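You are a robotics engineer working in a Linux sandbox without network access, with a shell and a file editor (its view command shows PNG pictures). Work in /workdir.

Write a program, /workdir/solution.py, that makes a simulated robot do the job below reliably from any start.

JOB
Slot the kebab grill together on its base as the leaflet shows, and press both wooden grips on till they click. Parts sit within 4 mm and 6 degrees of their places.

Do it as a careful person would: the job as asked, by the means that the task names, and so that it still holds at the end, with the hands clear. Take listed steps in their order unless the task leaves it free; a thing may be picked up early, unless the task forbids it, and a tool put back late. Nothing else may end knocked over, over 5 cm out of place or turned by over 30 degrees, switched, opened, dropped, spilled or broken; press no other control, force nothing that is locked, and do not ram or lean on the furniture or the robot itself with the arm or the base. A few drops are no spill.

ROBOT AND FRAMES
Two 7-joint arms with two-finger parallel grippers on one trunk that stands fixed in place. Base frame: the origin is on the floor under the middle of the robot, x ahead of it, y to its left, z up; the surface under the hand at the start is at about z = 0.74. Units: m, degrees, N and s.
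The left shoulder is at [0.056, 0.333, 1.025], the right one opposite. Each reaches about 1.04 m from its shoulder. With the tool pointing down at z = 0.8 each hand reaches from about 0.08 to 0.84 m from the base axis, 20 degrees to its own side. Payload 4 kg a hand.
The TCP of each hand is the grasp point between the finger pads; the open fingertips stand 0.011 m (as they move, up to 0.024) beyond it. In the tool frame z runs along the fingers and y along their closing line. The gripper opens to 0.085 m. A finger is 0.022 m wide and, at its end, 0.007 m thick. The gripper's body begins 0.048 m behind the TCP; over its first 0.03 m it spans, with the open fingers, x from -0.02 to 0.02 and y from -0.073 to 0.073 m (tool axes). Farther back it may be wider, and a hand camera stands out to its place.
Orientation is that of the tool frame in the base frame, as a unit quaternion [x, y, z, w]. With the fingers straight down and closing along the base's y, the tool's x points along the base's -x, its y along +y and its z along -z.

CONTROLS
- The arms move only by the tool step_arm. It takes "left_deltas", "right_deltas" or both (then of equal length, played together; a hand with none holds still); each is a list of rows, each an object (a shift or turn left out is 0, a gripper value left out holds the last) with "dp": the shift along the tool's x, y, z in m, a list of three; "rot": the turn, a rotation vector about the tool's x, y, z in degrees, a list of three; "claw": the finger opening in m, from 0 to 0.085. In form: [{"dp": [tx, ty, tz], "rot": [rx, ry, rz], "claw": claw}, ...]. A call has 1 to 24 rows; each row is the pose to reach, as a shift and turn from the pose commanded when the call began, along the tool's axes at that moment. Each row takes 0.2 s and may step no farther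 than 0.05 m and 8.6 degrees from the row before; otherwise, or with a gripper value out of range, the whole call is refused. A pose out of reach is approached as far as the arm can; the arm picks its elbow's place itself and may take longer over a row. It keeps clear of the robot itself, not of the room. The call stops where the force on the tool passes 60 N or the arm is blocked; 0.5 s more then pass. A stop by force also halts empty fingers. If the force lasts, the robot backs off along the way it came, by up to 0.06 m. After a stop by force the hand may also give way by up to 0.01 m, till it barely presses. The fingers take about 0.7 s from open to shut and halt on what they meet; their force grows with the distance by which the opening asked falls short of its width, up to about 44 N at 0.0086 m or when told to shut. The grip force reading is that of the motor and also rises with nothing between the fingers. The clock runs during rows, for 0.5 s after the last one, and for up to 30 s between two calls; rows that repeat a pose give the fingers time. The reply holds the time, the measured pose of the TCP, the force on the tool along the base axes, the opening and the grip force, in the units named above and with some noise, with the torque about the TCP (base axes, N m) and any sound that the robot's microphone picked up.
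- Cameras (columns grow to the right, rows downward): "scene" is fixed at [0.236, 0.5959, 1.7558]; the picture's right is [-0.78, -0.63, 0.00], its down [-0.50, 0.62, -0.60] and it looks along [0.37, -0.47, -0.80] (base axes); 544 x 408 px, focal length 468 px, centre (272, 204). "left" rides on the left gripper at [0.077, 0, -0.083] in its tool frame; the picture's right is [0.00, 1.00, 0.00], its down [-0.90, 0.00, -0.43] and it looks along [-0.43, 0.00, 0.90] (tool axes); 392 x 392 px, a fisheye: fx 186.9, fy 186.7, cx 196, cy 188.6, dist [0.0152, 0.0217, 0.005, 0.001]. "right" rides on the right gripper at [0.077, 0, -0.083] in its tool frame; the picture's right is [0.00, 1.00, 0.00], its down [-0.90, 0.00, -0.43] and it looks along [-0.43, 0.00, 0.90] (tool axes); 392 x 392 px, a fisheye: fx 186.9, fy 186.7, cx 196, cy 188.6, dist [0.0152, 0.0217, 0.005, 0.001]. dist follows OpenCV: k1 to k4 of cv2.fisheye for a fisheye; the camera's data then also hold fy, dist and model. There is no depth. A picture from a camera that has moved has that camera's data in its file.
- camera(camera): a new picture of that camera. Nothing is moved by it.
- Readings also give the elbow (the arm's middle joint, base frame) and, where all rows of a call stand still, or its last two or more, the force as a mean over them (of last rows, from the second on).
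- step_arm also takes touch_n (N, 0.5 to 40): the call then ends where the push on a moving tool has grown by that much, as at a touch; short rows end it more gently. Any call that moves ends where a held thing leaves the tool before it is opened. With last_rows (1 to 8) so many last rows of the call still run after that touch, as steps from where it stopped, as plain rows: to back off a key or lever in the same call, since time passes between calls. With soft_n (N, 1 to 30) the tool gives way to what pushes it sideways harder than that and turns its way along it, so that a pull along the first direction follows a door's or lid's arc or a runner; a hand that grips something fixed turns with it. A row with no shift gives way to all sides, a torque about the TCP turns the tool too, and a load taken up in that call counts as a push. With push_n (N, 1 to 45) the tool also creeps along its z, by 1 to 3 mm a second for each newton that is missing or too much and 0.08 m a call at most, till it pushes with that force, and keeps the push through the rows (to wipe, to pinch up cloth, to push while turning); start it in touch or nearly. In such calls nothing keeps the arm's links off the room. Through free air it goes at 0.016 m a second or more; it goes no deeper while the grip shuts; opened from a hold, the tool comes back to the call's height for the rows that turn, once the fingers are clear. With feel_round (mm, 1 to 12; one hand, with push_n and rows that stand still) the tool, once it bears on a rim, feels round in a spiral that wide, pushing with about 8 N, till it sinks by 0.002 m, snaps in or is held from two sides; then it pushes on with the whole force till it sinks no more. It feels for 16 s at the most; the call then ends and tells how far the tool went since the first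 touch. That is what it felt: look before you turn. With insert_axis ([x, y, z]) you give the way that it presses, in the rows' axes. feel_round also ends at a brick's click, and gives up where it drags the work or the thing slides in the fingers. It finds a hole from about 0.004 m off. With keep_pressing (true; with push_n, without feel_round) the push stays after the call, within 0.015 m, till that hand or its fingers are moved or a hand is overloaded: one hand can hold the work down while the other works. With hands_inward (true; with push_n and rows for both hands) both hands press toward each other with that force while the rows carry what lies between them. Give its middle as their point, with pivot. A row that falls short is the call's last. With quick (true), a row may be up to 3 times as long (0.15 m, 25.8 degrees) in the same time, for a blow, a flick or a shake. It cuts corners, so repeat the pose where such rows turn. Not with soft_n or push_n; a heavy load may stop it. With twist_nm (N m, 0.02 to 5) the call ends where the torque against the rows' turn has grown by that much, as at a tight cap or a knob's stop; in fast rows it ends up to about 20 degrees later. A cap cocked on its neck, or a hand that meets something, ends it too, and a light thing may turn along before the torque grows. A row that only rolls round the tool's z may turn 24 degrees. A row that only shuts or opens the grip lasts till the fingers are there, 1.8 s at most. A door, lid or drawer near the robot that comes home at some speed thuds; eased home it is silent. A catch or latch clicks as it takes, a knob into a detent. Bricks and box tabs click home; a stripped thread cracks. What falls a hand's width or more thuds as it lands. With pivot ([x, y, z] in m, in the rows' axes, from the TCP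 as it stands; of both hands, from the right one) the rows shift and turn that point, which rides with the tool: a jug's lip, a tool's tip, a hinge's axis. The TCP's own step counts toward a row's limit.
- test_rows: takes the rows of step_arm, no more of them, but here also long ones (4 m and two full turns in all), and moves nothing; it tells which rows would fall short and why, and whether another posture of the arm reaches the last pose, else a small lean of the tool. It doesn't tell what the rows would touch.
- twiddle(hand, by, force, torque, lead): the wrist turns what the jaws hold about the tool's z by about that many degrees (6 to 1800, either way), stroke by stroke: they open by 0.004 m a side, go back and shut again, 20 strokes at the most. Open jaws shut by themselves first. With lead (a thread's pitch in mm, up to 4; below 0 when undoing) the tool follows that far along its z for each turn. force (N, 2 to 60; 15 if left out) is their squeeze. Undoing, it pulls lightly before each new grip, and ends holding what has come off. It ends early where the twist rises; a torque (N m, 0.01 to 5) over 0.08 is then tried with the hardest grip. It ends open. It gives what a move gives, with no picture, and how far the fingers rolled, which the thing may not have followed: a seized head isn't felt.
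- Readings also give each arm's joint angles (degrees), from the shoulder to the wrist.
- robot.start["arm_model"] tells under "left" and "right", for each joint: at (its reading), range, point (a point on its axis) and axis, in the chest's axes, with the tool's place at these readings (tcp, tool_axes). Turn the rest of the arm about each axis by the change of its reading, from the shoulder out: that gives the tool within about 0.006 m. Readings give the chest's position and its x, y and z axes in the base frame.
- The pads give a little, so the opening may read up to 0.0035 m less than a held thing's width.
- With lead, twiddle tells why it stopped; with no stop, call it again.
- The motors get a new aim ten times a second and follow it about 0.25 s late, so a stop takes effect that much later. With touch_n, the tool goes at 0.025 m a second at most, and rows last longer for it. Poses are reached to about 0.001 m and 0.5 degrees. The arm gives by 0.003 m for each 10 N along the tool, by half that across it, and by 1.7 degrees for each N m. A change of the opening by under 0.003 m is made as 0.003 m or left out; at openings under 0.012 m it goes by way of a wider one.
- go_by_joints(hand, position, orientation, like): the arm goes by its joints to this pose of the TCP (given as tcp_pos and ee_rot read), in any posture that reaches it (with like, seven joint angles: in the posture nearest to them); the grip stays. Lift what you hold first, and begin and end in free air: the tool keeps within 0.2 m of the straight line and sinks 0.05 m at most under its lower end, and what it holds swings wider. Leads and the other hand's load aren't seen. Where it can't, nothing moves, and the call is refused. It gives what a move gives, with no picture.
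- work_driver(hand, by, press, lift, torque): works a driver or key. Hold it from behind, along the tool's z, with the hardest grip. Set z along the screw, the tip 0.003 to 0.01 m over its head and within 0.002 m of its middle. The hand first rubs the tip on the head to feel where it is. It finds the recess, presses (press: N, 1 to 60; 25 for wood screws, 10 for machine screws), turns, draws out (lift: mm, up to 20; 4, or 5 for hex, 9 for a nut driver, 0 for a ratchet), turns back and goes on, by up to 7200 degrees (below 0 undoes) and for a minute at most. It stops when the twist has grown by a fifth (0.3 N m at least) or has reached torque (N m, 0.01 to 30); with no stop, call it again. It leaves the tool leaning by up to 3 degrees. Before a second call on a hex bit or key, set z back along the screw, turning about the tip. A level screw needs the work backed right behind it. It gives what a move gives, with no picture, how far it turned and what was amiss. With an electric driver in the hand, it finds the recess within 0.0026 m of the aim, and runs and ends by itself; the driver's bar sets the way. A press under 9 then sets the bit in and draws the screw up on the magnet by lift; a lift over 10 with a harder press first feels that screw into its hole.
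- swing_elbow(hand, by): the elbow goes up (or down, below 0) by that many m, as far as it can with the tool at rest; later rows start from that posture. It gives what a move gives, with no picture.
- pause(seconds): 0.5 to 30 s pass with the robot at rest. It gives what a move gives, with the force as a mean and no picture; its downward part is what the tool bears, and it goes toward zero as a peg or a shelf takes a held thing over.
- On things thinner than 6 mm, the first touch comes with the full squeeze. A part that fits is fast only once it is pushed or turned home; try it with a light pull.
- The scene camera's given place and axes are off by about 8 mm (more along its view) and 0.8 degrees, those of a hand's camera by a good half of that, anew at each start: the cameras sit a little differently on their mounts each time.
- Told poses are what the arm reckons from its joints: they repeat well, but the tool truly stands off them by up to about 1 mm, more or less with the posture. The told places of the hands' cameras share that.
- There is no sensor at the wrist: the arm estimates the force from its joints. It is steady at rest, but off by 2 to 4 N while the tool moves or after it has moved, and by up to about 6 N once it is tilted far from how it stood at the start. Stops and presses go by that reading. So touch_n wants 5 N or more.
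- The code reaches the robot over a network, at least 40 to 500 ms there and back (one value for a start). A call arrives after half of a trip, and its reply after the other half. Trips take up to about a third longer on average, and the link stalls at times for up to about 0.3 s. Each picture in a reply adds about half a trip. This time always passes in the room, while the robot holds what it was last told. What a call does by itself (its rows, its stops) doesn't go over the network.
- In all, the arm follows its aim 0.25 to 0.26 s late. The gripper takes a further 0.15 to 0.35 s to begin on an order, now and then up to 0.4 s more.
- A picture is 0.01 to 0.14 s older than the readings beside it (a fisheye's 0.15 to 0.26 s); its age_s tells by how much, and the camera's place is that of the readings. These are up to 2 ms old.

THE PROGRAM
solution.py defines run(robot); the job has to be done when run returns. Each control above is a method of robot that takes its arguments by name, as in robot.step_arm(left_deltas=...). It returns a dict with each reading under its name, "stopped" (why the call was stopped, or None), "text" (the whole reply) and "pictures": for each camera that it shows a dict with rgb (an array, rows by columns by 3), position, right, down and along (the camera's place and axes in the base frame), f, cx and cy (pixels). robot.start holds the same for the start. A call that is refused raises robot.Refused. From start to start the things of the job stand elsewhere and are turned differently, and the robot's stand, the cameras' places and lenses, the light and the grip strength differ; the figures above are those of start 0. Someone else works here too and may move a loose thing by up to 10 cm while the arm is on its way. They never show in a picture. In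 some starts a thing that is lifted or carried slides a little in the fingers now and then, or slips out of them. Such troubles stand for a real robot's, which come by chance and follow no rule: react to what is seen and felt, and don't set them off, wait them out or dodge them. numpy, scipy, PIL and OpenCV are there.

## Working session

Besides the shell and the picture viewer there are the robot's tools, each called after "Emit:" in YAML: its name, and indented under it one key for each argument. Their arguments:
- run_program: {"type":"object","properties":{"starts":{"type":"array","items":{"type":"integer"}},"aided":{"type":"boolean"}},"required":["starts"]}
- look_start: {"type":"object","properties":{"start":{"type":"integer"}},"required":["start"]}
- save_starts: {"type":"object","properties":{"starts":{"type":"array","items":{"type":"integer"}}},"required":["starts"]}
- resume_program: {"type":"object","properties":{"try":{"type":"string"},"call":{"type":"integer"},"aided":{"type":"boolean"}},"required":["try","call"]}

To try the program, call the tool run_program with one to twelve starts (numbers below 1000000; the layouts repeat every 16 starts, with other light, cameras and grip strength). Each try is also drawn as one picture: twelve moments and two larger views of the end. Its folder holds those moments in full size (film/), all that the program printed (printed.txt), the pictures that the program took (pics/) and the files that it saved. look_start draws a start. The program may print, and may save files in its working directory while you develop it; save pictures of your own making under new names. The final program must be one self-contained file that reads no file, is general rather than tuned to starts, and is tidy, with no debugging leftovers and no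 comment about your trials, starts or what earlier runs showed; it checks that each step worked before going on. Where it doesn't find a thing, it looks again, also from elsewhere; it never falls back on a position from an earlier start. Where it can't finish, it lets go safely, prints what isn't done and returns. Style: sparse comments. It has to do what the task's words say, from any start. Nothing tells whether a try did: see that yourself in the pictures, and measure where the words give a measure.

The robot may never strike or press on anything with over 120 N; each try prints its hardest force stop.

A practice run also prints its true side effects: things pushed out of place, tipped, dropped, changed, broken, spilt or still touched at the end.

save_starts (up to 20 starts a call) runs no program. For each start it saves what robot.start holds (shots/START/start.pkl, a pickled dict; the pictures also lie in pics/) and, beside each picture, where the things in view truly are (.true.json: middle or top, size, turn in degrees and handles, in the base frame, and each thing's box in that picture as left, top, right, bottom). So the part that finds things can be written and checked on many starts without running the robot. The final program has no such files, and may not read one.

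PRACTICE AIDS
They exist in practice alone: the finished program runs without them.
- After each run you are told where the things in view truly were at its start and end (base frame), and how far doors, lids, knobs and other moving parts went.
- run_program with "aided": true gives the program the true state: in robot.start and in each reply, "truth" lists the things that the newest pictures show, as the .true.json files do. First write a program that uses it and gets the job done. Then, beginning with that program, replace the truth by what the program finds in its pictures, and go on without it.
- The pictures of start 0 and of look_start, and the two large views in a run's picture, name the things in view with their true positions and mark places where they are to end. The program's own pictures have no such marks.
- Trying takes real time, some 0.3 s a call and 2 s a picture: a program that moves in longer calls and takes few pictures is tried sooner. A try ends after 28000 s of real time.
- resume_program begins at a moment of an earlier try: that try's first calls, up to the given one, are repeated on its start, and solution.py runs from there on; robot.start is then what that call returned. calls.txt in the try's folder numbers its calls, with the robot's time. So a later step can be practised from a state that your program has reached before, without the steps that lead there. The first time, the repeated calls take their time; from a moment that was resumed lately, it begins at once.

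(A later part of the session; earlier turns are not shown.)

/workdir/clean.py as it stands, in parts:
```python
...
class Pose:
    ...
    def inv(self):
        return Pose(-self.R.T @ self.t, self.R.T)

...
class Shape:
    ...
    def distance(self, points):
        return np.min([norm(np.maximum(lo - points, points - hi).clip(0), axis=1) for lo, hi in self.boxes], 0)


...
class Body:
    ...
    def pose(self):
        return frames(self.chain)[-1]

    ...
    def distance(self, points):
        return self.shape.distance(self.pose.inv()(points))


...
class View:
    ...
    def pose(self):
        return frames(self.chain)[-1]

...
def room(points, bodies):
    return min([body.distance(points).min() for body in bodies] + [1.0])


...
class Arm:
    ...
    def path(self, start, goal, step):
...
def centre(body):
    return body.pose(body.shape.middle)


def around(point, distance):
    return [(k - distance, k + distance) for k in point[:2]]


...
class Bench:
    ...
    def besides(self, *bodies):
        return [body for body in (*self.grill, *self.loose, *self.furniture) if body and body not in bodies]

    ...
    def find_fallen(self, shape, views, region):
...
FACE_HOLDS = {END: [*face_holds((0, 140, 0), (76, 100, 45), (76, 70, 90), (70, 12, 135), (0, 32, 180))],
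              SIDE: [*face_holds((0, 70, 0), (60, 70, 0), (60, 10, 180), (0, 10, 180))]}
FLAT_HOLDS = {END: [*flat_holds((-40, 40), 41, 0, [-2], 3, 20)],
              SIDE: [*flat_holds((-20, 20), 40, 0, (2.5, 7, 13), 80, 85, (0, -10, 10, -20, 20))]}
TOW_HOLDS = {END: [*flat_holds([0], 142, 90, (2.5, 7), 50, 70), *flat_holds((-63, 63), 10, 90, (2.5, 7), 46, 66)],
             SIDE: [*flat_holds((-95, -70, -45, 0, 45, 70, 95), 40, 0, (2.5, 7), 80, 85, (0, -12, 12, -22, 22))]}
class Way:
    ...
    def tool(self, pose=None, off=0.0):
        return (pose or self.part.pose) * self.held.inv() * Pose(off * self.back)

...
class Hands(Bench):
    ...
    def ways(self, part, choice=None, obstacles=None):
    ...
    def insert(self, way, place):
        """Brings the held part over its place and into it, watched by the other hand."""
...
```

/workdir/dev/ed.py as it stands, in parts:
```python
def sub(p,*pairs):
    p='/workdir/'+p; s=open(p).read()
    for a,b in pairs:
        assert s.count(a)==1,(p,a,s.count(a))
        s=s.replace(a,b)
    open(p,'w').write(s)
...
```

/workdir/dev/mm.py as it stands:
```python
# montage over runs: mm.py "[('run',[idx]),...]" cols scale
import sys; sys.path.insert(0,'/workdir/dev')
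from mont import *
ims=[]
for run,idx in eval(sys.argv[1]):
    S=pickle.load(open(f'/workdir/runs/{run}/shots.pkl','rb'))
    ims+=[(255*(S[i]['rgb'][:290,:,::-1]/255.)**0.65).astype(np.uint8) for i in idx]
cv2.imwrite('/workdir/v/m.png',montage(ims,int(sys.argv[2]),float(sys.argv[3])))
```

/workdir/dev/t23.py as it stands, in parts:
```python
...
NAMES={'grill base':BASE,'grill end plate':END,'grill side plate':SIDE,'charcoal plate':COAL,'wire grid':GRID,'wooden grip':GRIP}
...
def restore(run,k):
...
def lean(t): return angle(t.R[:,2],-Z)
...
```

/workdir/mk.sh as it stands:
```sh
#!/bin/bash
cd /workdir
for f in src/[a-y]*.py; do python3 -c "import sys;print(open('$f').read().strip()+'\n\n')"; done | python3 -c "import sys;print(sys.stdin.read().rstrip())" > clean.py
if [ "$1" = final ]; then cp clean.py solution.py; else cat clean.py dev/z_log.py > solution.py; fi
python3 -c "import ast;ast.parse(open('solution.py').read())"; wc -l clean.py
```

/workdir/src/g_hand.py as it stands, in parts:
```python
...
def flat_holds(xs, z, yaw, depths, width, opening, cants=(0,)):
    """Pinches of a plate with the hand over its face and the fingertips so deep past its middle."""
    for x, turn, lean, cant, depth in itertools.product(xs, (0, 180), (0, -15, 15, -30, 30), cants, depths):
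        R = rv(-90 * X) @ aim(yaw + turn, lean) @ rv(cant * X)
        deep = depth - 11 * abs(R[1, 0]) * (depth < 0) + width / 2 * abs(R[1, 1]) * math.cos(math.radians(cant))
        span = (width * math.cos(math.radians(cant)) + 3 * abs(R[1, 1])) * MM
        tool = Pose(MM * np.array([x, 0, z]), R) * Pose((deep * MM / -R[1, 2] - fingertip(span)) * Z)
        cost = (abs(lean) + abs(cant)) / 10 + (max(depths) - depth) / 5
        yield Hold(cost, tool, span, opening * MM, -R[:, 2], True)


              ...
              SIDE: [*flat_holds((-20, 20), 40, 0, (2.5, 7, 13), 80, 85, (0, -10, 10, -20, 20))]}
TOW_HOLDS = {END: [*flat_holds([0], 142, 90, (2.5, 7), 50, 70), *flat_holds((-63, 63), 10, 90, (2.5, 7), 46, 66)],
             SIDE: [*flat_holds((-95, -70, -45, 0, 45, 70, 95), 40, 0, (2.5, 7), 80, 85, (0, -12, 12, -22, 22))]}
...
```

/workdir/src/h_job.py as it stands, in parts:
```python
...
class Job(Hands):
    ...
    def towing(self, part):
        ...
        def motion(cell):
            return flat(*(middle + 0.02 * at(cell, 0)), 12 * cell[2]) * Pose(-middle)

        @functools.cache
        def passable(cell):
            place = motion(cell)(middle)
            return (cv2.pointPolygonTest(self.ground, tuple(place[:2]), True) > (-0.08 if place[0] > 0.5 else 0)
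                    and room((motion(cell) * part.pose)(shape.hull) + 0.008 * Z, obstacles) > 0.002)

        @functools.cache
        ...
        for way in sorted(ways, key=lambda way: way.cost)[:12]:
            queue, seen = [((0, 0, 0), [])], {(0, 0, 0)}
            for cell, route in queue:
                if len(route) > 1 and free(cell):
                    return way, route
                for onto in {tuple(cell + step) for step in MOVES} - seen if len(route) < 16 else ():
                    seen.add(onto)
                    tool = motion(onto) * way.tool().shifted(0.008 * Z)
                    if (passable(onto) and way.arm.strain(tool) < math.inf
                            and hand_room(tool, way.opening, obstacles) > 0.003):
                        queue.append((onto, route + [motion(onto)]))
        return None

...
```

```bash
cd /workdir; cat src/e_arm.py; cat dev/t23.py; cat dev/z_log.py; cat dev/drop.py; cat dev/s.sh
```

```text
# Arms

UPPER_ARM, FOREARM, WRIST = 0.4208, 0.3143, 0.3095
NEAREST, FARTHEST = 0.31, 0.724
CLEAR = 0.93


class Trouble(Exception):
    """A step that did not go as it should."""


def aim(head, lean=0.0):
    """Tool axes: fingers down, the camera toward head and raised by lean."""
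    return rz(head) @ rv(-lean * Y) @ np.diag([1.0, -1, -1])


def raised(pose, height):
    return Pose(at(pose.t, max(pose.t[2], height)), pose.R)


def swing_and_twist(R):
    axis = np.cross(-Z, R[:, 2])
    swing = axis / (norm(axis) + 1e-12) * angle(-Z, R[:, 2])
    return swing, heading((rv(-swing) @ R)[:, 0])


def corner(a, b, opposite):
    return math.degrees(math.acos(np.clip((a * a + b * b - opposite ** 2) / (2 * a * b), -1, 1)))


class Arm:
    def __init__(self, robot, readings, name):
        self.robot, self.readings, self.name = robot, readings, name
        self.shoulder = readings['chest position'] + at(readings['arm_model'][name]['point'][0], 0)
        self.side = np.sign(self.shoulder[1])
        self.home = Pose([0.3, 0.56 * self.side, 1.08], aim(30 * self.side))
        self.mount = Link(CAMERA, (4, 4, 5, 0.5, 0.5, 0.5))
        self.heard = ''

    def read(self, key):
        return np.array(self.readings[f'{self.name}_{key}'])

    @property
    def pose(self):
        return Pose(self.read('tcp_pos'), Rotation.from_quat(self.read('ee_rot')).as_matrix())

    @property
    def gap(self):
        return float(self.read('finger_gap'))

    @property
    def push(self):
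        return self.read('ft_force')[2]

    def stretch(self, tool):
        return tool.t - WRIST * tool.R[:, 2] - self.shoulder

    def posture(self, tool):
        """Joint angles for this pose with the elbow straight up."""
        w = self.stretch(tool)
        shoulder, elbow = angle(w, Z) - corner(UPPER_ARM, norm(w), FOREARM), 180 - corner(UPPER_ARM, FOREARM, norm(w))
        R = (rz(heading(w)) @ rv((shoulder + elbow) * Y)).T @ tool.R @ rz(180)
        roll = wrap(heading(R[:, 2]), 180)
        R = rz(-roll) @ R
        pitch = math.degrees(math.atan2(R[0, 2], R[2, 2]))
        turn = heading((rv(-pitch * Y) @ R)[:, 0])
        return np.array([-self.side * heading(w), shoulder, 0, elbow, self.side * roll, pitch, self.side * turn])

    def strain(self, *tools):
        """How hard the worst of these poses is to reach."""
        worst = 0.0
        for tool in tools:
            span = norm(self.stretch(tool))
            across = -self.side * tool.t[1]
            if not NEAREST < span < FARTHEST or across > 0.3:
                return math.inf
            pitch, turn = abs(self.posture(tool)[5:])
            if pitch > 108 or turn > 160:
                return math.inf
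            excess = np.array([span - 0.69, turn - 120, 15 - pitch, across - 0.1]) / [0.01, 20, 15, 0.1]
            worst = max(worst, excess.clip(0).sum())
        return worst

    def outline(self, tool):
        """Points along the middle of the hand, its camera and the forearm."""
        w = self.stretch(tool)
        elbow = self.shoulder + rz(heading(w)) @ rv(self.posture(tool)[1] * Y) @ Z * UPPER_ARM
        return np.concatenate([tool(lattice([0], [0], np.linspace(0, -WRIST, 9))), [tool(CAMERA.t)],
                               np.linspace(self.shoulder + w, elbow, 8)])

    def eased(self, tool):
        """The pose, tilted about the TCP as far as the arm needs to reach it."""
        out = tool.t - self.shoulder
        span, bend = norm(self.stretch(tool)), angle(out, tool.R[:, 2])
        if NEAREST <= span <= FARTHEST:
            return tool
        axis = np.cross(out, tool.R[:, 2])
        wanted = corner(norm(out), WRIST, np.clip(span, NEAREST, FARTHEST))
        return Pose(tool.t, rv(axis / norm(axis) * (wanted - bend)) @ tool.R)

    def call(self, control, **arguments):
        reply = getattr(self.robot, control)(**arguments)
        self.readings.update(reply)
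        self.heard += ' '.join(line for line in reply['text'].splitlines() if 'heard' in line)
        if 'left the tool' in reply['text']:
            raise Trouble('the part slipped out of the fingers')
        return reply['stopped']

    def path(self, start, goal, step):
        (swing0, twist0), (swing1, twist1) = swing_and_twist(start.R), swing_and_twist(goal.R)
        turn = wrap(twist1 - twist0)
        a, b = self.posture(self.eased(start)), self.posture(self.eased(goal))
        if abs(turn) > 10:
            wanted = self.side * (a[6] - b[6] + a[0] - b[0])
            turn += 360 * round((wanted - turn) / 360)
        n = math.ceil(max(norm(goal.t - start.t) / step, (abs(turn) + norm(swing1 - swing0)) / 6.5, 1e-9))
        return [Pose(start.t + (goal.t - start.t) * k, rv(swing0 + (swing1 - swing0) * k) @ aim(twist0 + turn * k))
                for k in np.arange(1, n + 1) / n]

    def step(self, start, poses, claw=None, **options):
        rows = [{'dp': d.t.tolist(), 'rot': rotvec(d.R).tolist()} for d in (start.inv() * pose for pose in poses)]
        if claw is not None:
            rows[0]['claw'] = claw
        return self.call('step_arm', **{f'{self.name}_deltas': rows}, **options)

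    def follow(self, poses, **options):
        """Runs through the poses; tells whether the last one was reached."""
        start = self.pose
        for k in range(0, len(poses), 24):
            stopped, start = self.step(start, poses[k:k + 24], **options), poses[k:k + 24][-1]
            if not stopped and not start.near(self.pose, 0.015, 5) and start.near(self.pose, 0.04, 8):
                stopped = self.step(self.pose, [start, start], **options)  # the arm had given way to a load
            if stopped or not start.near(self.pose, 0.015, 5):
                return False
        return True

    def move(self, *goals, step=0.04, **options):
        poses = [self.pose]
        for goal in goals:
            poses += self.path(poses[-1], goal, step)
        return self.follow([self.eased(p) for p in poses[1:] + poses[-1:]], **options)

    def go(self, *goals, exact=False, **options):
        if not self.move(*goals, **options):
            raise Trouble(f'the {self.name} arm was held up: {self.readings["stopped"]}')
        for _ in range(3 * exact):
            if self.eased(goals[-1]).near(self.pose, 0.0005, 0.25):
                break
            self.go(goals[-1])

    def cross(self, goal, height, exact=False, **options):
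        """Up to this height, across and down to the goal."""
        if not self.pose.near(goal, 0.012, 10, level=True):
            over = raised(goal, height)
            if not self.move(raised(self.pose, height), over, **options):
                if self.readings['stopped']:
                    raise Trouble(f'the {self.name} arm met something on its way')
                self.jump(goal, max(height, CLEAR) + 0.07)
                self.go(over, **options)
        self.go(goal, exact=exact, **options)

    def jump(self, goal, height):
        """Goes by the joints to over the goal, into the posture that all moves reckon with."""
        self.move(raised(self.pose, height))
        over = self.eased(raised(goal, height))
        with contextlib.suppress(self.robot.Refused):
            self.call('go_by_joints', hand=self.name, position=over.t.tolist(), like=self.posture(over).tolist(),
                      orientation=Rotation.from_matrix(over.R).as_quat().tolist())

    def travel(self, goal, claw=None):
        """Takes the empty hand to the goal, over everything that stands on the table."""
        askew = abs(self.read('joint angles') - self.posture(self.eased(self.pose))).max() > 70
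        if askew or not self.pose.near(goal, 0.2, 45, level=True):
            self.jump(goal, CLEAR + 0.08)
        self.cross(goal, CLEAR + 0.04, claw=claw, exact=True)

    def park(self):
        if not self.pose.near(self.home, 0.01, 5):
            self.jump(self.home, CLEAR + 0.08)
            self.cross(self.home, CLEAR + 0.04)

    def shift(self, d):
        self.go(self.pose.shifted(d), step=0.004)

    def sink(self, goal):
        """Down to the goal in small steps, or till something bears the hand."""
        self.shift(-2 * MM * Z)
        free = self.push
        for height in np.arange(goal.t[2], self.pose.t[2] - MM, 3 * MM)[::-1]:
            self.go(raised(goal, height))
            if self.push - free > 3.5:
                break

    def claw(self, opening):
        self.call('step_arm', **{f'{self.name}_deltas': [{'claw': opening}]})
# offline: state from a shot, search for the fallen part in the tour, plan the rescue
import sys,pickle,time; sys.path.insert(0,'/workdir')
from clean import *
np.set_printoptions(suppress=True,linewidth=200,precision=3)
SH={s.name:s for s in (BASE,END,SIDE,COAL,GRID,GRIP,RACK)}
NAMES={'grill base':BASE,'grill end plate':END,'grill side plate':SIDE,'charcoal plate':COAL,'wire grid':GRID,'wooden grip':GRIP}
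class Rb: pass
def restore(run,k):
    S=pickle.load(open(f'/workdir/runs/{run}/shots.pkl','rb'))
    r=Rb(); r.start=pickle.load(open('/workdir/shots/0/start.pkl','rb')); j=Job(r)
    for a in j.arms: a.mount.renew(Pose(*[d for d in S if d['cam']==a.name][-1]['mount']))
    B=[fixed(SH[n],Pose(t,R)) for n,t,R in S[k]['bodies']]
    j.base=B[0]; j.furniture=[b for b in B if b.shape is RACK]
    for b in B[1:]:
        if b.shape is RACK: continue
        home=[p for p in j.vacant(b.shape) if b.pose.near(j.base.pose*p,0.006,6)]
        if home: j.enter(b.shape,home[0])
        else:
            b.tumbled=min(b.pose.tilt,abs(b.pose.tilt-90) if b.shape is GRIP else 99)>4; j.loose.append(b)
    j.ground=cv2.convexHull(np.concatenate([Pose(t,R)(SH[n].rim) for n,t,R in S[8]['bodies']])[:,:2].astype(np.float32))
    def view(d):
        j.arms[0].readings.update(d['state']); a=j.arms[d['cam']=='right']
        return View(d,a.mount,[(b.pose,b.gap) for b in (a,j.other(a))])
    return j,S,view
def lean(t): return angle(t.R[:,2],-Z)
def plan(j,part):
    t0=time.time(); print('direct',j.placing(j.ways(part))[0])
    o=j.rescuing(part)
    if o:
        w=o[1]; c,o=j.passing(w); g=w.held.inv()
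        print(w.arm.name,'w%.0f c%.1f'%(w.width*1e3,w.cost),g.t,g.R[:,2].round(1),'lean %.0f'%lean(w.tool()),'pass %.1f'%c,o and (centre(o.part),'tilt %.0f'%o.part.pose.tilt,'leans %.0f %.0f'%(lean(w.tool(o.part.pose)),lean(o.tool())),o.held.inv().t,o.held.inv().R[:,2].round(2),'place %.1f'%j.placing([o])[0]))
    else:
        o=j.towing(part); w,route=o or (None,None); print('tow',w and (w.arm.name,w.width,w.cost,w.held.inv().t,len(route),route[-1](centre(part)),route[-1].yaw))
    print('%.0fs'%(time.time()-t0),flush=True)
if __name__=='__main__':
    run,k,shape=sys.argv[1],int(sys.argv[2]),eval(sys.argv[3])
    j,S,view=restore(run,k); V=[view(d) for d in S[k:k+8]]
    j.loose=[b for b in j.loose if not b.tumbled]
    T={tuple(t['centre']):t for d in S[k:k+8] for t in d['truth'] if NAMES.get(t['name']) is shape}
    T=[t for t in T.values() if all(norm(centre(b)-t['centre'])>0.01 for b in j.besides() if b.shape is shape)]; print([(t['centre'],t['tilt']) for t in T])
    t0=time.time(); p=j.find_fallen(shape,V,around(T[0]['centre']+np.array([.04,-.03,0]),0.14)); print(p and (centre(p),p.pose.tilt,p.rating,p.score),'%.0fs'%(time.time()-t0))
    if p and shape in FACE_HOLDS: j.loose.append(p); plan(j,p)


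# ---- development logging ----
import pickle as _pk, traceback as _tb, time as _time
np.set_printoptions(suppress=True, linewidth=220, precision=4)
_S = {'shots': [], 'log': open('log.txt', 'w'), 'job': None, 'truth': [], 'depth': 0, 'events': []}
_NAMES = {'grill base': BASE, 'grill end plate': END, 'grill side plate': SIDE, 'charcoal plate': COAL, 'wire grid': GRID, 'wooden grip': GRIP}
def _now(): return _S['job'].arms[0].readings['time'] if _S['job'] else 0
def L(*a):
    print('%6.1f' % _now(), ' ' * _S['depth'], *a, file=_S['log'], flush=True)
def _err(body):
    T = [t for t in _S['truth'] if _NAMES.get(t['name']) is body.shape]
    if not T: return ''
    t = min(T, key=lambda t: norm(centre(body) - t['centre']))
    return 'err %s t%.0f/%.0f' % (((centre(body) - t['centre']) * 1000).round(1), t['tilt'], body.pose.tilt)
def _show(x):
    if isinstance(x, Body): return '%s%s y%.0f' % (x.shape.name[:4], centre(x).round(3), x.pose.yaw)
    if isinstance(x, Way): return '%s %s lean%.0f c%.1f' % (x.arm.name, _show(x.part) + ' w%.0f ' % (x.width * 1000) + _show(x.goal), angle(x.tool().R[:, 2], -Z), x.cost)
    if isinstance(x, Pose): return 'P%s y%.0f' % (x.t.round(3), x.yaw)
    if isinstance(x, (bool, np.bool_)): return str(x)
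    if isinstance(x, float): return '%.2f' % x
    return ''
def _wrap(cls, name, after=None, quiet=False):
    if not hasattr(cls, name): return
    f = getattr(cls, name)
    def g(self, *a, **k):
        if not quiet: L('>' + name, *[_show(x) for x in a])
        _S['depth'] += 1; t0 = _time.process_time()
        try: r = f(self, *a, **k)
        except Trouble as e:
            L('TROUBLE in', name, e); raise
        finally: _S['depth'] -= 1
        if after: after(self, r, *a)
        elif r is not None: L('<' + name, _show(r), 'cpu %.0f' % (_time.process_time() - t0))
        return r
    setattr(cls, name, g)
_call = Arm.call
def _logged_call(self, control, **k):
    try: return _call(self, control, **k)
    finally:
        extra = [l for l in self.readings['text'].split('\n') if l and not l.startswith(('time', 'left', 'right', 'chest'))]
        if extra: L('  *', self.name, self.pose.t, 'F', self.read('ft_force'), 'gap', self.gap, [e[:160] for e in extra], self.read('joint angles').round())
Arm.call = _logged_call
_follow = Arm.follow
def _logged_follow(self, poses, *a, **k):
    p0 = self.pose; r = _follow(self, poses, *a, **k)
    if not r and 'touch_n' not in k: L('  * SHORT', self.name, 'from', p0.t, 'to', poses[-1].t, poses[-1].R[:, 2].round(2), 'at', self.pose.t, self.pose.R[:, 2].round(2), 'off %.1f' % norm(rotvec(self.pose.R.T @ poses[-1].R)), len(poses), self.read('joint angles').round(), self.posture(poses[-1]).round())
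    return r
Arm.follow = _logged_follow
def _look(self, arm):
    rep = self.robot.camera(camera=arm.name); d = dict(rep['pictures'][arm.name])
    d.update(cam=arm.name, truth=rep.get('truth'), tag='%.0f' % _now(), mount=(arm.mount.pose.t, arm.mount.pose.R),
             state={k: v for k, v in arm.readings.items() if k not in ('arm_model', 'pictures', 'text', 'truth')},
             bodies=[(b.shape.name, b.pose.t, b.pose.R) for b in self.besides()])
    if _S['shots'] and _S['shots'][-1]['tag'] == d['tag']: _S['truth'] = _S['truth'] + (d['truth'] or [])
    else: _S['truth'] = d['truth'] or []
    _S['shots'].append(d)
    v = View(d, arm.mount, [(a.pose, a.gap) for a in (arm, self.other(arm))]); v.n = len(_S['shots']) - 1
    return v
Bench.look = _look
_fit = fit
def fit(views, bodies, *a, **k):
    _fit(views, bodies, *a, **k); _S['last'] = bodies
    for v in views:
        _S['shots'][v.n]['fit'] = ((v.pose.t, v.pose.R), [(b.shape.name, b.pose.t, b.pose.R) for b in bodies])
def _scores(bs): return ' '.join('%s %.2f/%d' % (b.shape.name[:4], b.score, b.seen) for b in bs)
def _after_gauge(self, seat, way, place, turn):
    d = way.arm.pose * way.held; g = seat * way.held; slid = way.first.inv() * way.held if hasattr(way, 'first') else Pose()
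    L('gauge #%d' % (len(_S['shots']) - 2), 'off', ((d.inv() * g).t * 1000).round(1), rotvec(d.R.T @ g.R).round(2), 'slid', (slid.t * 1000).round(1), rotvec(slid.R).round(1), _scores(_S['last']), _err(_S['last'][0]))
def _after_take(self, ok, way):
    if ok: way.first = way.held; L('<take', _show(way), 'gap', way.arm.gap, 'force', way.arm.read('grip_force'), 'span %.3f' % norm(way.arm.stretch(way.arm.pose)), way.arm.read('joint angles').round())
    else: L('<take none', len(self.misses), 'gap', way.arm.gap)
def _after_track(self, r, part, views, *a):
    L('track', [v.n for v in views][:3], _show(part), _scores(_S['last']), _err(part),
      *(['play'] + [(b.chain[1].x * b.chain[1].sigma * [1e3, 1e3, 1e3, 1, 1, 1]).round(1) for b in list(self.fitted.values())[-2:]] if part is self.base else []))
def _after_survey(self, r):
    for b in self.grill + self.loose: L('  ', _show(b), '%.2f' % b.score, _err(b))
_shift = Arm.shift
def _logged_shift(self, d):
    p = self.pose.t; _shift(self, d)
    _S.setdefault('steps', []).append('%.1f:%.1f%s' % ((self.pose.t[2] - 0.74) * 1000, self.push, '' if norm(d[:2]) < 5e-4 else '~'))
Arm.shift = _logged_shift
def _after_steps(self, r, *a):
    L('steps', r, ' '.join(_S.pop('steps', [])), *(['seat %.1f' % ((a[1].t[2] - 0.74) * 1000), 'F', a[0].arm.read('ft_force')] if len(a) > 1 and isinstance(a[1], Pose) else []))
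_wrap(Bench, 'survey', lambda s, r, v: _after_survey(s, r)); _wrap(Bench, 'review', lambda s, r, *a: _after_survey(s, r)); _wrap(Bench, 'track', _after_track, True)
_wrap(Bench, 'find', lambda s, r, sh, *a: s.ground is not None and L('find', sh.name, r and (_show(r), '%.2f' % r.rating, _err(r))), True)
_wrap(Bench, 'find_fallen', lambda s, r, sh, *a: L('fallen', sh.name, r and (_show(r), '%.2f' % r.rating, r.tumbled, _err(r))), True)
_wrap(Hands, 'take', _after_take, True); _wrap(Hands, 'gauge', _after_gauge, True); _wrap(Hands, 'lower', _after_steps, True); _wrap(Hands, 'press', _after_steps, True)
for _n in ('base_goal', 'vantage', 'headroom'): _wrap(Job, _n, None, True)
for _n in 'install click relay drag let_go rescue hand_over'.split(): _wrap(Job, _n)
_work = Job.work
def _logged_work(self, *a):
    try: _work(self, *a)
    except Exception as e:
        L('SETBACK', repr(e), _truth_now(self.robot) if _S['truth'] else ''); raise
Job.work = _logged_work
def _truth_now(robot):
    return [(t['name'][-10:], t['centre'], t['yaw'], t['tilt']) for t in robot.camera(camera='scene').get('truth') or [] if t['name'] in _NAMES]
_rolled = rolled_right
def rolled_right(views, grip, others):
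    b = _rolled(views, grip, others); L('rolled', 'cap', b.pose.R[:, 2].round(2), 'rating %.2f' % b.rating, [(t['yaw'], t['tilt']) for t in _S['truth'] if t['name'] == 'wooden grip' and norm(centre(b) - t['centre']) < .02][:1]); return b
_init = Bench.__init__
def _logged_init(self, robot): _init(self, robot); _S['job'] = self
Bench.__init__ = _logged_init
_tour = Bench.tour
def _logged_tour(self, n):
    r = _tour(self, n); _S['truth'] = [t for d in _S['shots'][-8:] for t in d['truth'] or []]; L('tour', len(_S['shots']) - 8); return r
Bench.tour = _logged_tour
def _verdict(robot):
    T = {}
    for c in ('left', 'right', 'scene'):
        for t in robot.camera(camera=c).get('truth') or []:
            if t['name'] in _NAMES: T[t['name'], tuple(t['centre'])] = t
    base = [t for t in T.values() if t['name'] == 'grill base']
    if not base: return
    B = flat(*base[0]['centre'][:2], TABLE, base[0]['yaw']); out = []; worst = 0
    for t in T.values():
        sh = _NAMES[t['name']]
        if sh is BASE: continue
        e = min((B.inv()(t['centre']) - p(sh.middle) for p in PLACES[sh]), key=norm) * 1000
        worst = max(worst, norm(e)); out.append('%s%s' % (sh.name[:4], e.round().astype(int)) + (' t%d' % t['tilt'] if t['tilt'] > 1 else ''))
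    L('VERDICT', 'OK' if worst < 4 and len(out) == 8 else 'BAD', len(out), 'worst %.1f' % worst, *out)
_run = run
def run(robot):
    try: _run(robot)
    except Exception:
        L(' < '.join(l.strip() for l in _tb.format_exc().splitlines()[::-1] if l.startswith('    ') and '^' not in l and '~' not in l and 'try:' not in l)[:500], _tb.format_exc().splitlines()[-1]); print(_tb.format_exc().splitlines()[-1])
    finally:
        if _S['truth']: _verdict(robot)
        _pk.dump(_S['shots'], open('shots.pkl', 'wb'))
# builds a practice solution.py that lets parts fall on purpose: drop.py "{'end plate':1,...}" stop_after_fitted seed
import sys,os
os.system('cd /workdir && ./mk.sh')
open('/workdir/solution.py','a').write(f'''

_TO_DROP, _STOP, _SEED = {sys.argv[1]}, {sys.argv[2]}, {sys.argv[3]}
_carry = Hands.carry
def _dropping_carry(j, way, goal, height=None):
    shape, arm = way.part.shape, way.arm
    if 'rng' not in _S: _S['rng'] = np.random.default_rng(_SEED + int(np.asarray(j.robot.start['pictures']['scene']['rgb']).sum()))
    rng = _S['rng']
    if way.part in j.loose and not way.part.tumbled and _TO_DROP.get(shape.name, 0) > 0 and (
            height is None and (_TO_DROP[shape.name] >= len(j.vacant(shape)) or rng.random() < 0.5) or height and rng.random() < 0.3):
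        _TO_DROP[shape.name] -= 1
        follow = arm.follow
        def cut(poses, *a, **k):
            if len(poses) < 6: return follow(poses, *a, **k)
            del arm.follow
            n = int(rng.uniform(0.35, 0.95) * len(poses)); start = arm.pose
            rows = [{{'dp': d.t.tolist(), 'rot': rotvec(d.R).tolist()}} for d in (start.inv() * p for p in poses[:n])]
            if n > 24: follow(poses[:n - 10]); start = arm.pose; rows = [{{'dp': d.t.tolist(), 'rot': rotvec(d.R).tolist()}} for d in (start.inv() * p for p in poses[n - 10:n])]
            rows[-3 if len(rows) > 2 else 0]['claw'] = min(way.width + 0.015, 0.085)
            arm.call('step_arm', **{{arm.name + '_deltas': rows}}); arm.call('pause', seconds=1); arm.claw(max(way.width - 0.009, 0)); L('DROP', shape.name, arm.pose.t)
            raise Trouble('dropped on purpose')
        arm.follow = cut
    try: return _carry(j, way, goal, height)
    finally: arm.__dict__.pop('follow', None)
Hands.carry = _dropping_carry
_step2 = Job.step
def _limited(j):
    if len(j.fitted) >= _STOP: L('ENOUGH'); raise SystemError('enough')
    _step2(j)
Job.step = _limited
_w3 = Job.work
def _few(j, attempt):
    if j.setbacks > 4: L('GIVEUP'); raise SystemError('giveup')
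    _w3(j, attempt)
Job.work = _few
''')
#!/bin/bash
# short story of a run
awk -v a=${2:-0} -v b=${3:-99999} '$1>=a && $1<=b' /workdir/runs/$1/log.txt | grep -E "SETBACK|DROP|fallen|tour|>rescue|>hand_over|>drag|<take none|SHORT|left the tool|TROUBLE in (take|hand)|VERDICT|Error${X}" | sed -E 's/\) \[\(.*/)/; s/ +/ /g' | cut -c1-${W:-190}
```

```bash
cd /workdir; export OMP_NUM_THREADS=1; cat dev/ed.py; ./mk.sh; cat > dev/t33.py <<'EOF'
import sys; sys.path.insert(0,'/workdir/dev')
from t23 import *
run,k,shape=sys.argv[1],int(sys.argv[2]),eval(sys.argv[3])
j,S,view=restore(run,k); V=[view(d) for d in S[k:k+8]]
j.loose=[b for b in j.loose if not b.tumbled]
T={tuple(t['centre']):t for d in S[k:k+8] for t in d['truth'] if NAMES.get(t['name']) is shape}
T=[t for t in T.values() if all(norm(centre(b)-t['centre'])>0.01 for b in j.besides() if b.shape is shape)]
p=j.find_fallen(shape,V,around(T[0]['centre']+np.array([.04,-.03,0]),0.14)); j.loose.append(p)
print(centre(p),p.pose.R, 'ground',cv2.pointPolygonTest(j.ground,tuple(centre(p)[:2]),True))
obs=j.besides(p)
for b in obs: print(b.shape.name,centre(b),room(p.pose(shape.hull)+0.008*Z,[b]))
print(j.ground.reshape(-1,2))
for w in j.ways(p,TOW_HOLDS[shape]+FLAT_HOLDS[shape]+FACE_HOLDS[shape]): print(w.arm.name,w.width,w.cost,w.held.inv().t,lean(w.tool()))
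EOF
python3 dev/t33.py 029_start0 33 END
```

```text
def sub(p,*pairs):
    p='/workdir/'+p; s=open(p).read()
    for a,b in pairs:
        assert s.count(a)==1,(p,a,s.count(a))
        s=s.replace(a,b)
    open(p,'w').write(s)
def between(p,a,b,new):
    p='/workdir/'+p; s=open(p).read(); i=s.index(a); j=s.index(b,i) if b else len(s)
    open(p,'w').write(s[:i]+new+s[j:])
1750 clean.py
[0.829 0.384 0.746] [[ 0.03   0.079  0.996]
 [ 1.    -0.009 -0.029]
 [ 0.007  0.997 -0.079]] ground -0.053017481689575104
base [0.614 0.028 0.757] 0.19081375410302384
side plate [0.618 0.342 0.792] 0.1312863588926731
side plate [0.554 0.342 0.792] 0.1963196546512445
end plate [0.682 0.342 0.827] 0.06947039291143514
wire grid [ 0.779 -0.256  0.759] 0.445256802056617
charcoal plate [ 0.569 -0.324  0.761] 0.5398841008000267
wooden grip [ 0.625 -0.15   0.751] 0.44662514894265337
wooden grip [ 0.525 -0.125  0.752] 0.45390279504375974
rack [0.65  0.343 0.759] 0.0
[[ 0.876  0.087]
 [ 0.761  0.418]
 [ 0.749  0.428]
 [ 0.62   0.483]
 [ 0.617  0.483]
 [ 0.552  0.482]
 [ 0.537  0.417]
 [ 0.468 -0.026]
 [ 0.465 -0.105]
 [ 0.479 -0.413]
 [ 0.594 -0.448]
 [ 0.858 -0.364]
 [ 0.862 -0.281]]
```

```bash
cd /workdir; export OMP_NUM_THREADS=1; cat > /tmp/e.py <<'EOF'
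import sys; sys.path.insert(0,'/workdir/dev')
from ed import *
sub('src/h_job.py',("""        def passable(cell):
            place = motion(cell)(middle)
            return (cv2.pointPolygonTest(self.ground, tuple(place[:2]), True) > (-0.08 if place[0] > 0.5 else 0)
                    and room((motion(cell) * part.pose)(shape.hull) + 0.008 * Z, obstacles) > 0.002)
""","""        def clash(cell):
            place, points = motion(cell)(middle), (motion(cell) * part.pose)(shape.hull) + 0.008 * Z
            outside = (-0.1 if place[0] > 0.5 else 0) - cv2.pointPolygonTest(self.ground, tuple(place[:2]), True)
            return 1000 * max(outside, 0) + sum((body.distance(points) < 0.002).sum() for body in obstacles)
"""),("if (passable(onto) and way.arm.strain","if (clash(onto) <= clash(cell) and way.arm.strain"))
EOF
python3 /tmp/e.py; ./mk.sh; (for a in "029_start0 33 END" "029_start1 26 SIDE" "029_start2 44 SIDE" "028_start5 38 END"; do echo == $a; python3 dev/t23.py $a; done > /tmp/o1 2>&1 &  for a in "029_start3 41 SIDE" "019_start10 10 END" "028_start12 41 SIDE"; do echo == $a; python3 dev/t23.py $a; done > /tmp/o2 2>&1; wait); cat /tmp/o1 /tmp/o2
```

```text
1750 clean.py
== 029_start0 33 END
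[([0.827, 0.381, 0.748], 95)]
(array([0.829, 0.384, 0.746]), 94.52367202203949, np.float64(0.8617021276595744), np.float64(0.8617021276595744)) 20s
direct inf
tow None
0s
== 029_start1 26 SIDE
[([0.453, 0.214, 0.758], 65)]
(array([0.454, 0.215, 0.758]), 64.00048634418343, np.float64(0.9607843137254902), np.float64(0.9607843137254902)) 17s
direct inf
tow ('right', np.float64(0.07887554313115773), np.float64(2.7668718877385214), array([ 0.095, -0.003,  0.041]), 9, array([0.354, 0.155, 0.758]), 12.0)
3s
== 029_start2 44 SIDE
[([0.618, 0.136, 0.758], 65)]
(array([0.619, 0.136, 0.758]), 64.30074451068288, np.float64(0.9745762711864406), np.float64(0.9745762711864406)) 17s
direct inf
left w79 c4.9 [-0.02  -0.004  0.041] [ 0.   1.  -0.2] lean 16 pass 23.5 (array([0.48, 0.05, 1.01]), 'tilt 63', 'leans 34 63', array([0.06, 0.  , 0.07]), array([ 0.,  0., -1.]), 'place inf')
3s
== 028_start5 38 END
[]
Traceback (most recent call last):
  File "/workdir/dev/t23.py", line 41, in <module>
    t0=time.time(); p=j.find_fallen(shape,V,around(T[0]['centre']+np.array([.04,-.03,0]),0.14)); print(p and (centre(p),p.pose.tilt,p.rating,p.score),'%.0fs'%(time.time()-t0))
                                                   ~^^^
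IndexError: list index out of range
== 029_start3 41 SIDE
[([0.57, 0.152, 0.759], 63)]
(array([0.57 , 0.152, 0.759]), 62.3614855867398, np.float64(0.9739130434782609), np.float64(0.9739130434782609)) 17s
direct inf
tow None
3s
== 019_start10 10 END
[([0.707, 0.235, 0.761], 75)]
(array([0.707, 0.236, 0.762]), 75.1085359248283, np.float64(0.921875), np.float64(0.921875)) 20s
direct inf
tow ('left', np.float64(0.046), 3.0, array([ 0.063, -0.012,  0.017]), 2, array([0.747, 0.236, 0.762]), 0.0)
0s
== 028_start12 41 SIDE
[([0.406, 0.187, 0.748], 81)]
(array([0.405, 0.188, 0.748]), 79.50371322149834, np.float64(0.9440559440559441), np.float64(0.9440559440559441)) 16s
direct inf
left w80 c5.8 [ 0.02  -0.011  0.04 ] [0. 1. 0.] lean 11 pass 13.2 (array([ 0.48 , -0.1  ,  1.042]), 'tilt 50', 'leans 65 34', array([-0.024,  0.   ,  0.064]), array([ 0.36,  0.  , -0.93]), 'place 5.0')
13s
```

```bash
cd /workdir; export OMP_NUM_THREADS=1; cat dev/t32.py; cat dev/t26.py; python3 dev/t32.py 029_start0 42 2>&1 | tail -30
```

```text
import sys; sys.path.insert(0,'/workdir/dev')
from t23 import *
np.set_printoptions(legacy='1.25')
run,k=sys.argv[1],int(sys.argv[2])
j,S,view=restore(run,k); p=[b for b in j.loose if b.tumbled][0]
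print(centre(p),p.pose.R.round(2).tolist())
for h in TOW_HOLDS[END]+FLAT_HOLDS[END]:
    for turn in TURNS:
        tool=p.pose*turn*h.tool; a=j.arms[0]
        if tool.R[2,2]<0 and norm(a.stretch(tool))<0.76:
            H=hand(tool,h.opening); print('w%.0f'%(h.width*1e3),tool.t,tool.R[:,2].round(2),'head %.0f span %.3f'%(tool.yaw,norm(a.stretch(tool))),'%.1f'%a.strain(tool,tool.shifted(.025*Z)),'low %.1f'%((H[:,2].min()-TABLE)*1e3),[(b.shape.name[:4],round(room(H,[b])*1e3)) for b in j.besides(p) if room(H,[b])<.02])
import sys; sys.path.insert(0,'/workdir/dev')
from t23 import *
np.set_printoptions(legacy='1.25')
run,k=sys.argv[1],int(sys.argv[2])
j,S,view=restore(run,k); p=[b for b in j.loose if b.tumbled][0]
print(centre(p),p.pose.R.round(2).tolist(),[(b.shape.name[:4],centre(b).round(3).tolist(),round(b.pose.yaw)) for b in j.besides(p)][:5])
for h in flat_holds([20],40,0,[2.5],80,85,(0,-10,10,-20,20)):
    for turn in TURNS:
        tool=p.pose*turn*h.tool
        if tool.R[2,2]<0 and abs(h.tool.R[0,2])<.01 and h.tool.R[0,0]>0:
            H=hand(tool,h.opening); print('w%.0f'%(h.width*1e3),tool.t,tool.R[:,2].round(2),['%.1f'%a.strain(tool,tool.shifted(.025*Z)) for a in j.arms],'low %.1f %.1f'%((H[:,2].min()-TABLE)*1e3,(hand(tool,h.width)[:,2].min()-TABLE)*1e3),[(b.shape.name[:4],round(room(H,[b])*1e3)) for b in j.besides(p) if room(H,[b])<.02])
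w50 [0.888 0.383 0.757] [ 0.43 -0.01 -0.9 ] head 178 span 0.698 inf low -2.7 [('rack', 6)]
w50 [0.891 0.383 0.753] [ 0.43 -0.01 -0.9 ] head 178 span 0.700 inf low -7.4 [('rack', 7)]
w50 [0.888 0.383 0.757] [ 0.43 -0.01 -0.9 ] head -2 span 0.698 0.9 low -2.7 []
w50 [0.891 0.383 0.753] [ 0.43 -0.01 -0.9 ] head -2 span 0.700 1.1 low -7.4 []
w46 [0.764 0.323 0.77 ] [-0.08  0.01 -1.  ] head 178 span 0.731 inf low 11.3 [('end ', 0), ('rack', 0)]
w46 [0.764 0.323 0.766] [-0.08  0.01 -1.  ] head 178 span 0.731 inf low 6.8 [('end ', 0), ('rack', 0)]
w46 [0.759 0.323 0.77 ] [ 0.18  0.   -0.98] head 178 span 0.645 inf low 10.1 [('end ', 0), ('rack', 0)]
w46 [0.76  0.323 0.765] [ 0.18  0.   -0.98] head 178 span 0.646 inf low 5.5 [('end ', 0), ('rack', 0)]
w46 [0.755 0.324 0.768] [ 0.43 -0.01 -0.9 ] head 178 span 0.562 inf low 7.0 [('side', 0), ('end ', 0), ('rack', 0)]
w46 [0.757 0.324 0.763] [ 0.43 -0.01 -0.9 ] head 178 span 0.564 inf low 2.3 [('side', 0), ('end ', 0), ('rack', 0)]
w46 [0.764 0.323 0.77 ] [-0.08  0.01 -1.  ] head -2 span 0.731 inf low 11.3 [('rack', 0)]
w46 [0.764 0.323 0.766] [-0.08  0.01 -1.  ] head -2 span 0.731 inf low 6.8 [('rack', 0)]
w46 [0.759 0.323 0.77 ] [ 0.18  0.   -0.98] head -2 span 0.645 0.0 low 10.1 [('end ', 14), ('rack', 0)]
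w46 [0.76  0.323 0.765] [ 0.18  0.   -0.98] head -2 span 0.646 0.0 low 5.5 [('end ', 13), ('rack', 0)]
w46 [0.755 0.324 0.768] [ 0.43 -0.01 -0.9 ] head -2 span 0.562 0.0 low 7.0 [('end ', 0), ('rack', 0)]
w46 [0.757 0.324 0.763] [ 0.43 -0.01 -0.9 ] head -2 span 0.564 0.0 low 2.3 [('end ', 0), ('rack', 0)]
w46 [0.768 0.449 0.771] [-0.08  0.01 -1.  ] head 178 span 0.744 inf low 12.3 [('end ', 2), ('rack', 0)]
w46 [0.768 0.449 0.767] [-0.08  0.01 -1.  ] head 178 span 0.743 inf low 7.9 [('end ', 2), ('rack', 0)]
w46 [0.763 0.449 0.771] [ 0.18  0.   -0.98] head 178 span 0.660 inf low 11.1 [('end ', 2), ('rack', 0)]
w46 [0.764 0.449 0.766] [ 0.18  0.   -0.98] head 178 span 0.660 inf low 6.5 [('end ', 2), ('rack', 0)]
w46 [0.758 0.45  0.769] [ 0.43 -0.01 -0.9 ] head 178 span 0.579 1.8 low 8.0 [('side', 0), ('end ', 1), ('rack', 0)]
w46 [0.761 0.449 0.764] [ 0.43 -0.01 -0.9 ] head 178 span 0.581 1.8 low 3.3 [('side', 0), ('end ', 0), ('rack', 0)]
w46 [0.768 0.449 0.771] [-0.08  0.01 -1.  ] head -2 span 0.744 inf low 12.3 [('rack', 0)]
w46 [0.768 0.449 0.767] [-0.08  0.01 -1.  ] head -2 span 0.743 inf low 7.9 [('rack', 0)]
w46 [0.763 0.449 0.771] [ 0.18  0.   -0.98] head -2 span 0.660 0.0 low 11.1 [('rack', 0)]
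w46 [0.764 0.449 0.766] [ 0.18  0.   -0.98] head -2 span 0.660 0.0 low 6.5 [('rack', 0)]
w46 [0.758 0.45  0.769] [ 0.43 -0.01 -0.9 ] head -2 span 0.579 0.0 low 8.0 [('end ', 1), ('rack', 0)]
w46 [0.761 0.449 0.764] [ 0.43 -0.01 -0.9 ] head -2 span 0.581 0.0 low 3.3 [('end ', 0), ('rack', 0)]
w3 [0.799 0.408 0.778] [-0.05  0.51 -0.86] head 86 span 0.760 inf low 9.5 [('rack', 14)]
w3 [0.799 0.408 0.778] [-0.05  0.51 -0.86] head -94 span 0.760 inf low 9.5 [('rack', 14)]
```

```bash
cd /workdir; export OMP_NUM_THREADS=1; cat > /tmp/e.py <<'EOF'
import sys; sys.path.insert(0,'/workdir/dev')
from ed import *
sub('src/g_hand.py',("11 * abs(R[1, 0]) * (depth < 0)","11 * abs(R[1, 0]) * (depth < 2)"),("142, 90, (2.5, 7), 50, 70), *flat_holds((-63, 63), 10, 90, (2.5, 7), 46, 66)","142, 90, (1.5, 7), 50, 70), *flat_holds((-63, 63), 10, 90, (1.5, 7), 46, 66)"))
EOF
python3 /tmp/e.py; ./mk.sh; (python3 dev/t23.py 029_start0 33 END > /tmp/o1 & python3 dev/t33.py 029_start3 41 SIDE > /tmp/o2; wait); cat /tmp/o1 /tmp/o2; python3 dev/t26.py 029_start3 49;  python3 dev/mm.py "[('029_start3',[41,42,43,44])]" 4 1
```

```text
1750 clean.py
[([0.827, 0.381, 0.748], 95)]
(array([0.829, 0.384, 0.746]), 94.52367202203949, np.float64(0.8617021276595744), np.float64(0.8617021276595744)) 18s
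direct inf
tow ('left', np.float64(0.05), np.float64(4.597213199092483), array([0.   , 0.023, 0.129]), 8, array([0.829, 0.484, 0.746]), 36.0)
0s
[0.57  0.152 0.759] [[ 0.979 -0.1    0.177]
 [ 0.203  0.453 -0.868]
 [ 0.007  0.886  0.464]] ground 0.10838893822297653
base [ 0.654 -0.023  0.758] 0.007514125325428623
end plate [ 0.653 -0.138  0.827] 0.2453559851206547
end plate [0.655 0.092 0.827] 0.020822934611098836
side plate [ 0.719 -0.024  0.832] 0.030238433144453788
wire grid [ 0.747 -0.416  0.759] 0.43373486076174333
charcoal plate [ 0.53  -0.313  0.761] 0.30106506957493495
wooden grip [0.484 0.25  0.751] 0.03787647267056085
wooden grip [ 0.675 -0.25   0.751] 0.35939437935462576
rack [0.65  0.292 0.759] 0.0006050469488928095
[[ 0.866 -0.478]
 [ 0.81   0.128]
 [ 0.762  0.367]
 [ 0.748  0.377]
 [ 0.619  0.431]
 [ 0.619  0.431]
 [ 0.616  0.431]
 [ 0.551  0.431]
 [ 0.479  0.29 ]
 [ 0.462  0.216]
 [ 0.456 -0.21 ]
 [ 0.485 -0.431]
 [ 0.485 -0.431]
 [ 0.722 -0.548]]
left 0.07529852814559074 3.1 [-0.095 -0.003  0.039] 5.653188933325396
right 0.07529852814559074 3.4261161610269553 [-0.095 -0.003  0.039] 5.653188933325396
left 0.07529852814559074 4.82945397862706 [-0.095 -0.003  0.039] 5.653188933325397
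right 0.07529852814559074 4.382101011276617 [-0.095 -0.003  0.039] 5.653188933325397
left 0.07529852814559074 3.1 [-0.07  -0.003  0.039] 5.653188933325396
right 0.07529852814559074 3.4769778538990903 [-0.07  -0.003  0.039] 5.653188933325396
left 0.07529852814559074 4.876008180132217 [-0.07  -0.003  0.039] 5.653188933325397
right 0.07529852814559074 4.5172789080946325 [-0.07  -0.003  0.039] 5.653188933325397
left 0.07887554313115773 2.250560851208006 [-0.045  0.003  0.041] 15.644163297793565
right 0.07887554313115773 5.185820320012159 [-0.045  0.003  0.041] 15.644163297793565
left 0.07529852814559074 3.290799319664297 [-0.045 -0.003  0.039] 5.653188933325396
right 0.07529852814559074 3.718638866435522 [-0.045 -0.003  0.039] 5.653188933325396
right 0.07887554313115773 6.1474202005852625 [-0.045  0.003  0.041] 15.644163297793565
left 0.07529852814559074 5.10981199860655 [-0.045 -0.003  0.039] 5.653188933325397
right 0.07529852814559074 4.841856546601606 [-0.045 -0.003  0.039] 5.653188933325397
right 0.003 4.8227553296217485 [-0.06 -0.    0.07] 62.3614855867398
right 0.003 4.584382595433201 [-0.06  0.    0.07] 62.3614855867398
left 0.003 1.0 [-0.06 -0.    0.07] 64.30742553858336
right 0.003 1.1396566927924892 [-0.06 -0.    0.07] 64.30742553858336
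left 0.003 1.0 [-0.06  0.    0.07] 64.30742553858336
right 0.003 1.1396566927924892 [-0.06  0.    0.07] 64.30742553858336
[0.57  0.152 0.759] [[-0.98, 0.1, 0.18], [-0.2, -0.45, -0.87], [-0.01, -0.89, 0.46]] [('base', [0.655, -0.024, 0.758], 89), ('end ', [0.654, -0.139, 0.827], 179), ('end ', [0.657, 0.091, 0.827], 179), ('side', [0.72, -0.025, 0.832], 89), ('wire', [0.747, -0.417, 0.759], 26)]
w80 [0.588 0.161 0.769] [ 0.1  -0.45 -0.89] ['0.0', 'inf'] low -4.7 -5.4 [('base', 9), ('end ', 17), ('rack', 0)]
w79 [0.589 0.159 0.762] [ 0.13 -0.6  -0.79] ['0.0', 'inf'] low -17.4 -17.4 [('base', 10), ('end ', 17), ('rack', 0)]
w79 [0.589 0.157 0.763] [ 0.07 -0.3  -0.95] ['0.0', 'inf'] low -3.0 -4.3 [('base', 5), ('end ', 9), ('rack', 0)]
w76 [0.59  0.155 0.758] [ 0.15 -0.72 -0.67] ['0.0', 'inf'] low -26.8 -25.9 [('base', 13), ('end ', 18), ('rack', 0)]
w76 [0.59  0.156 0.757] [ 0.03 -0.13 -0.99] ['0.0', 'inf'] low -0.3 -3.2 [('base', 0), ('end ', 0), ('rack', 0)]
```

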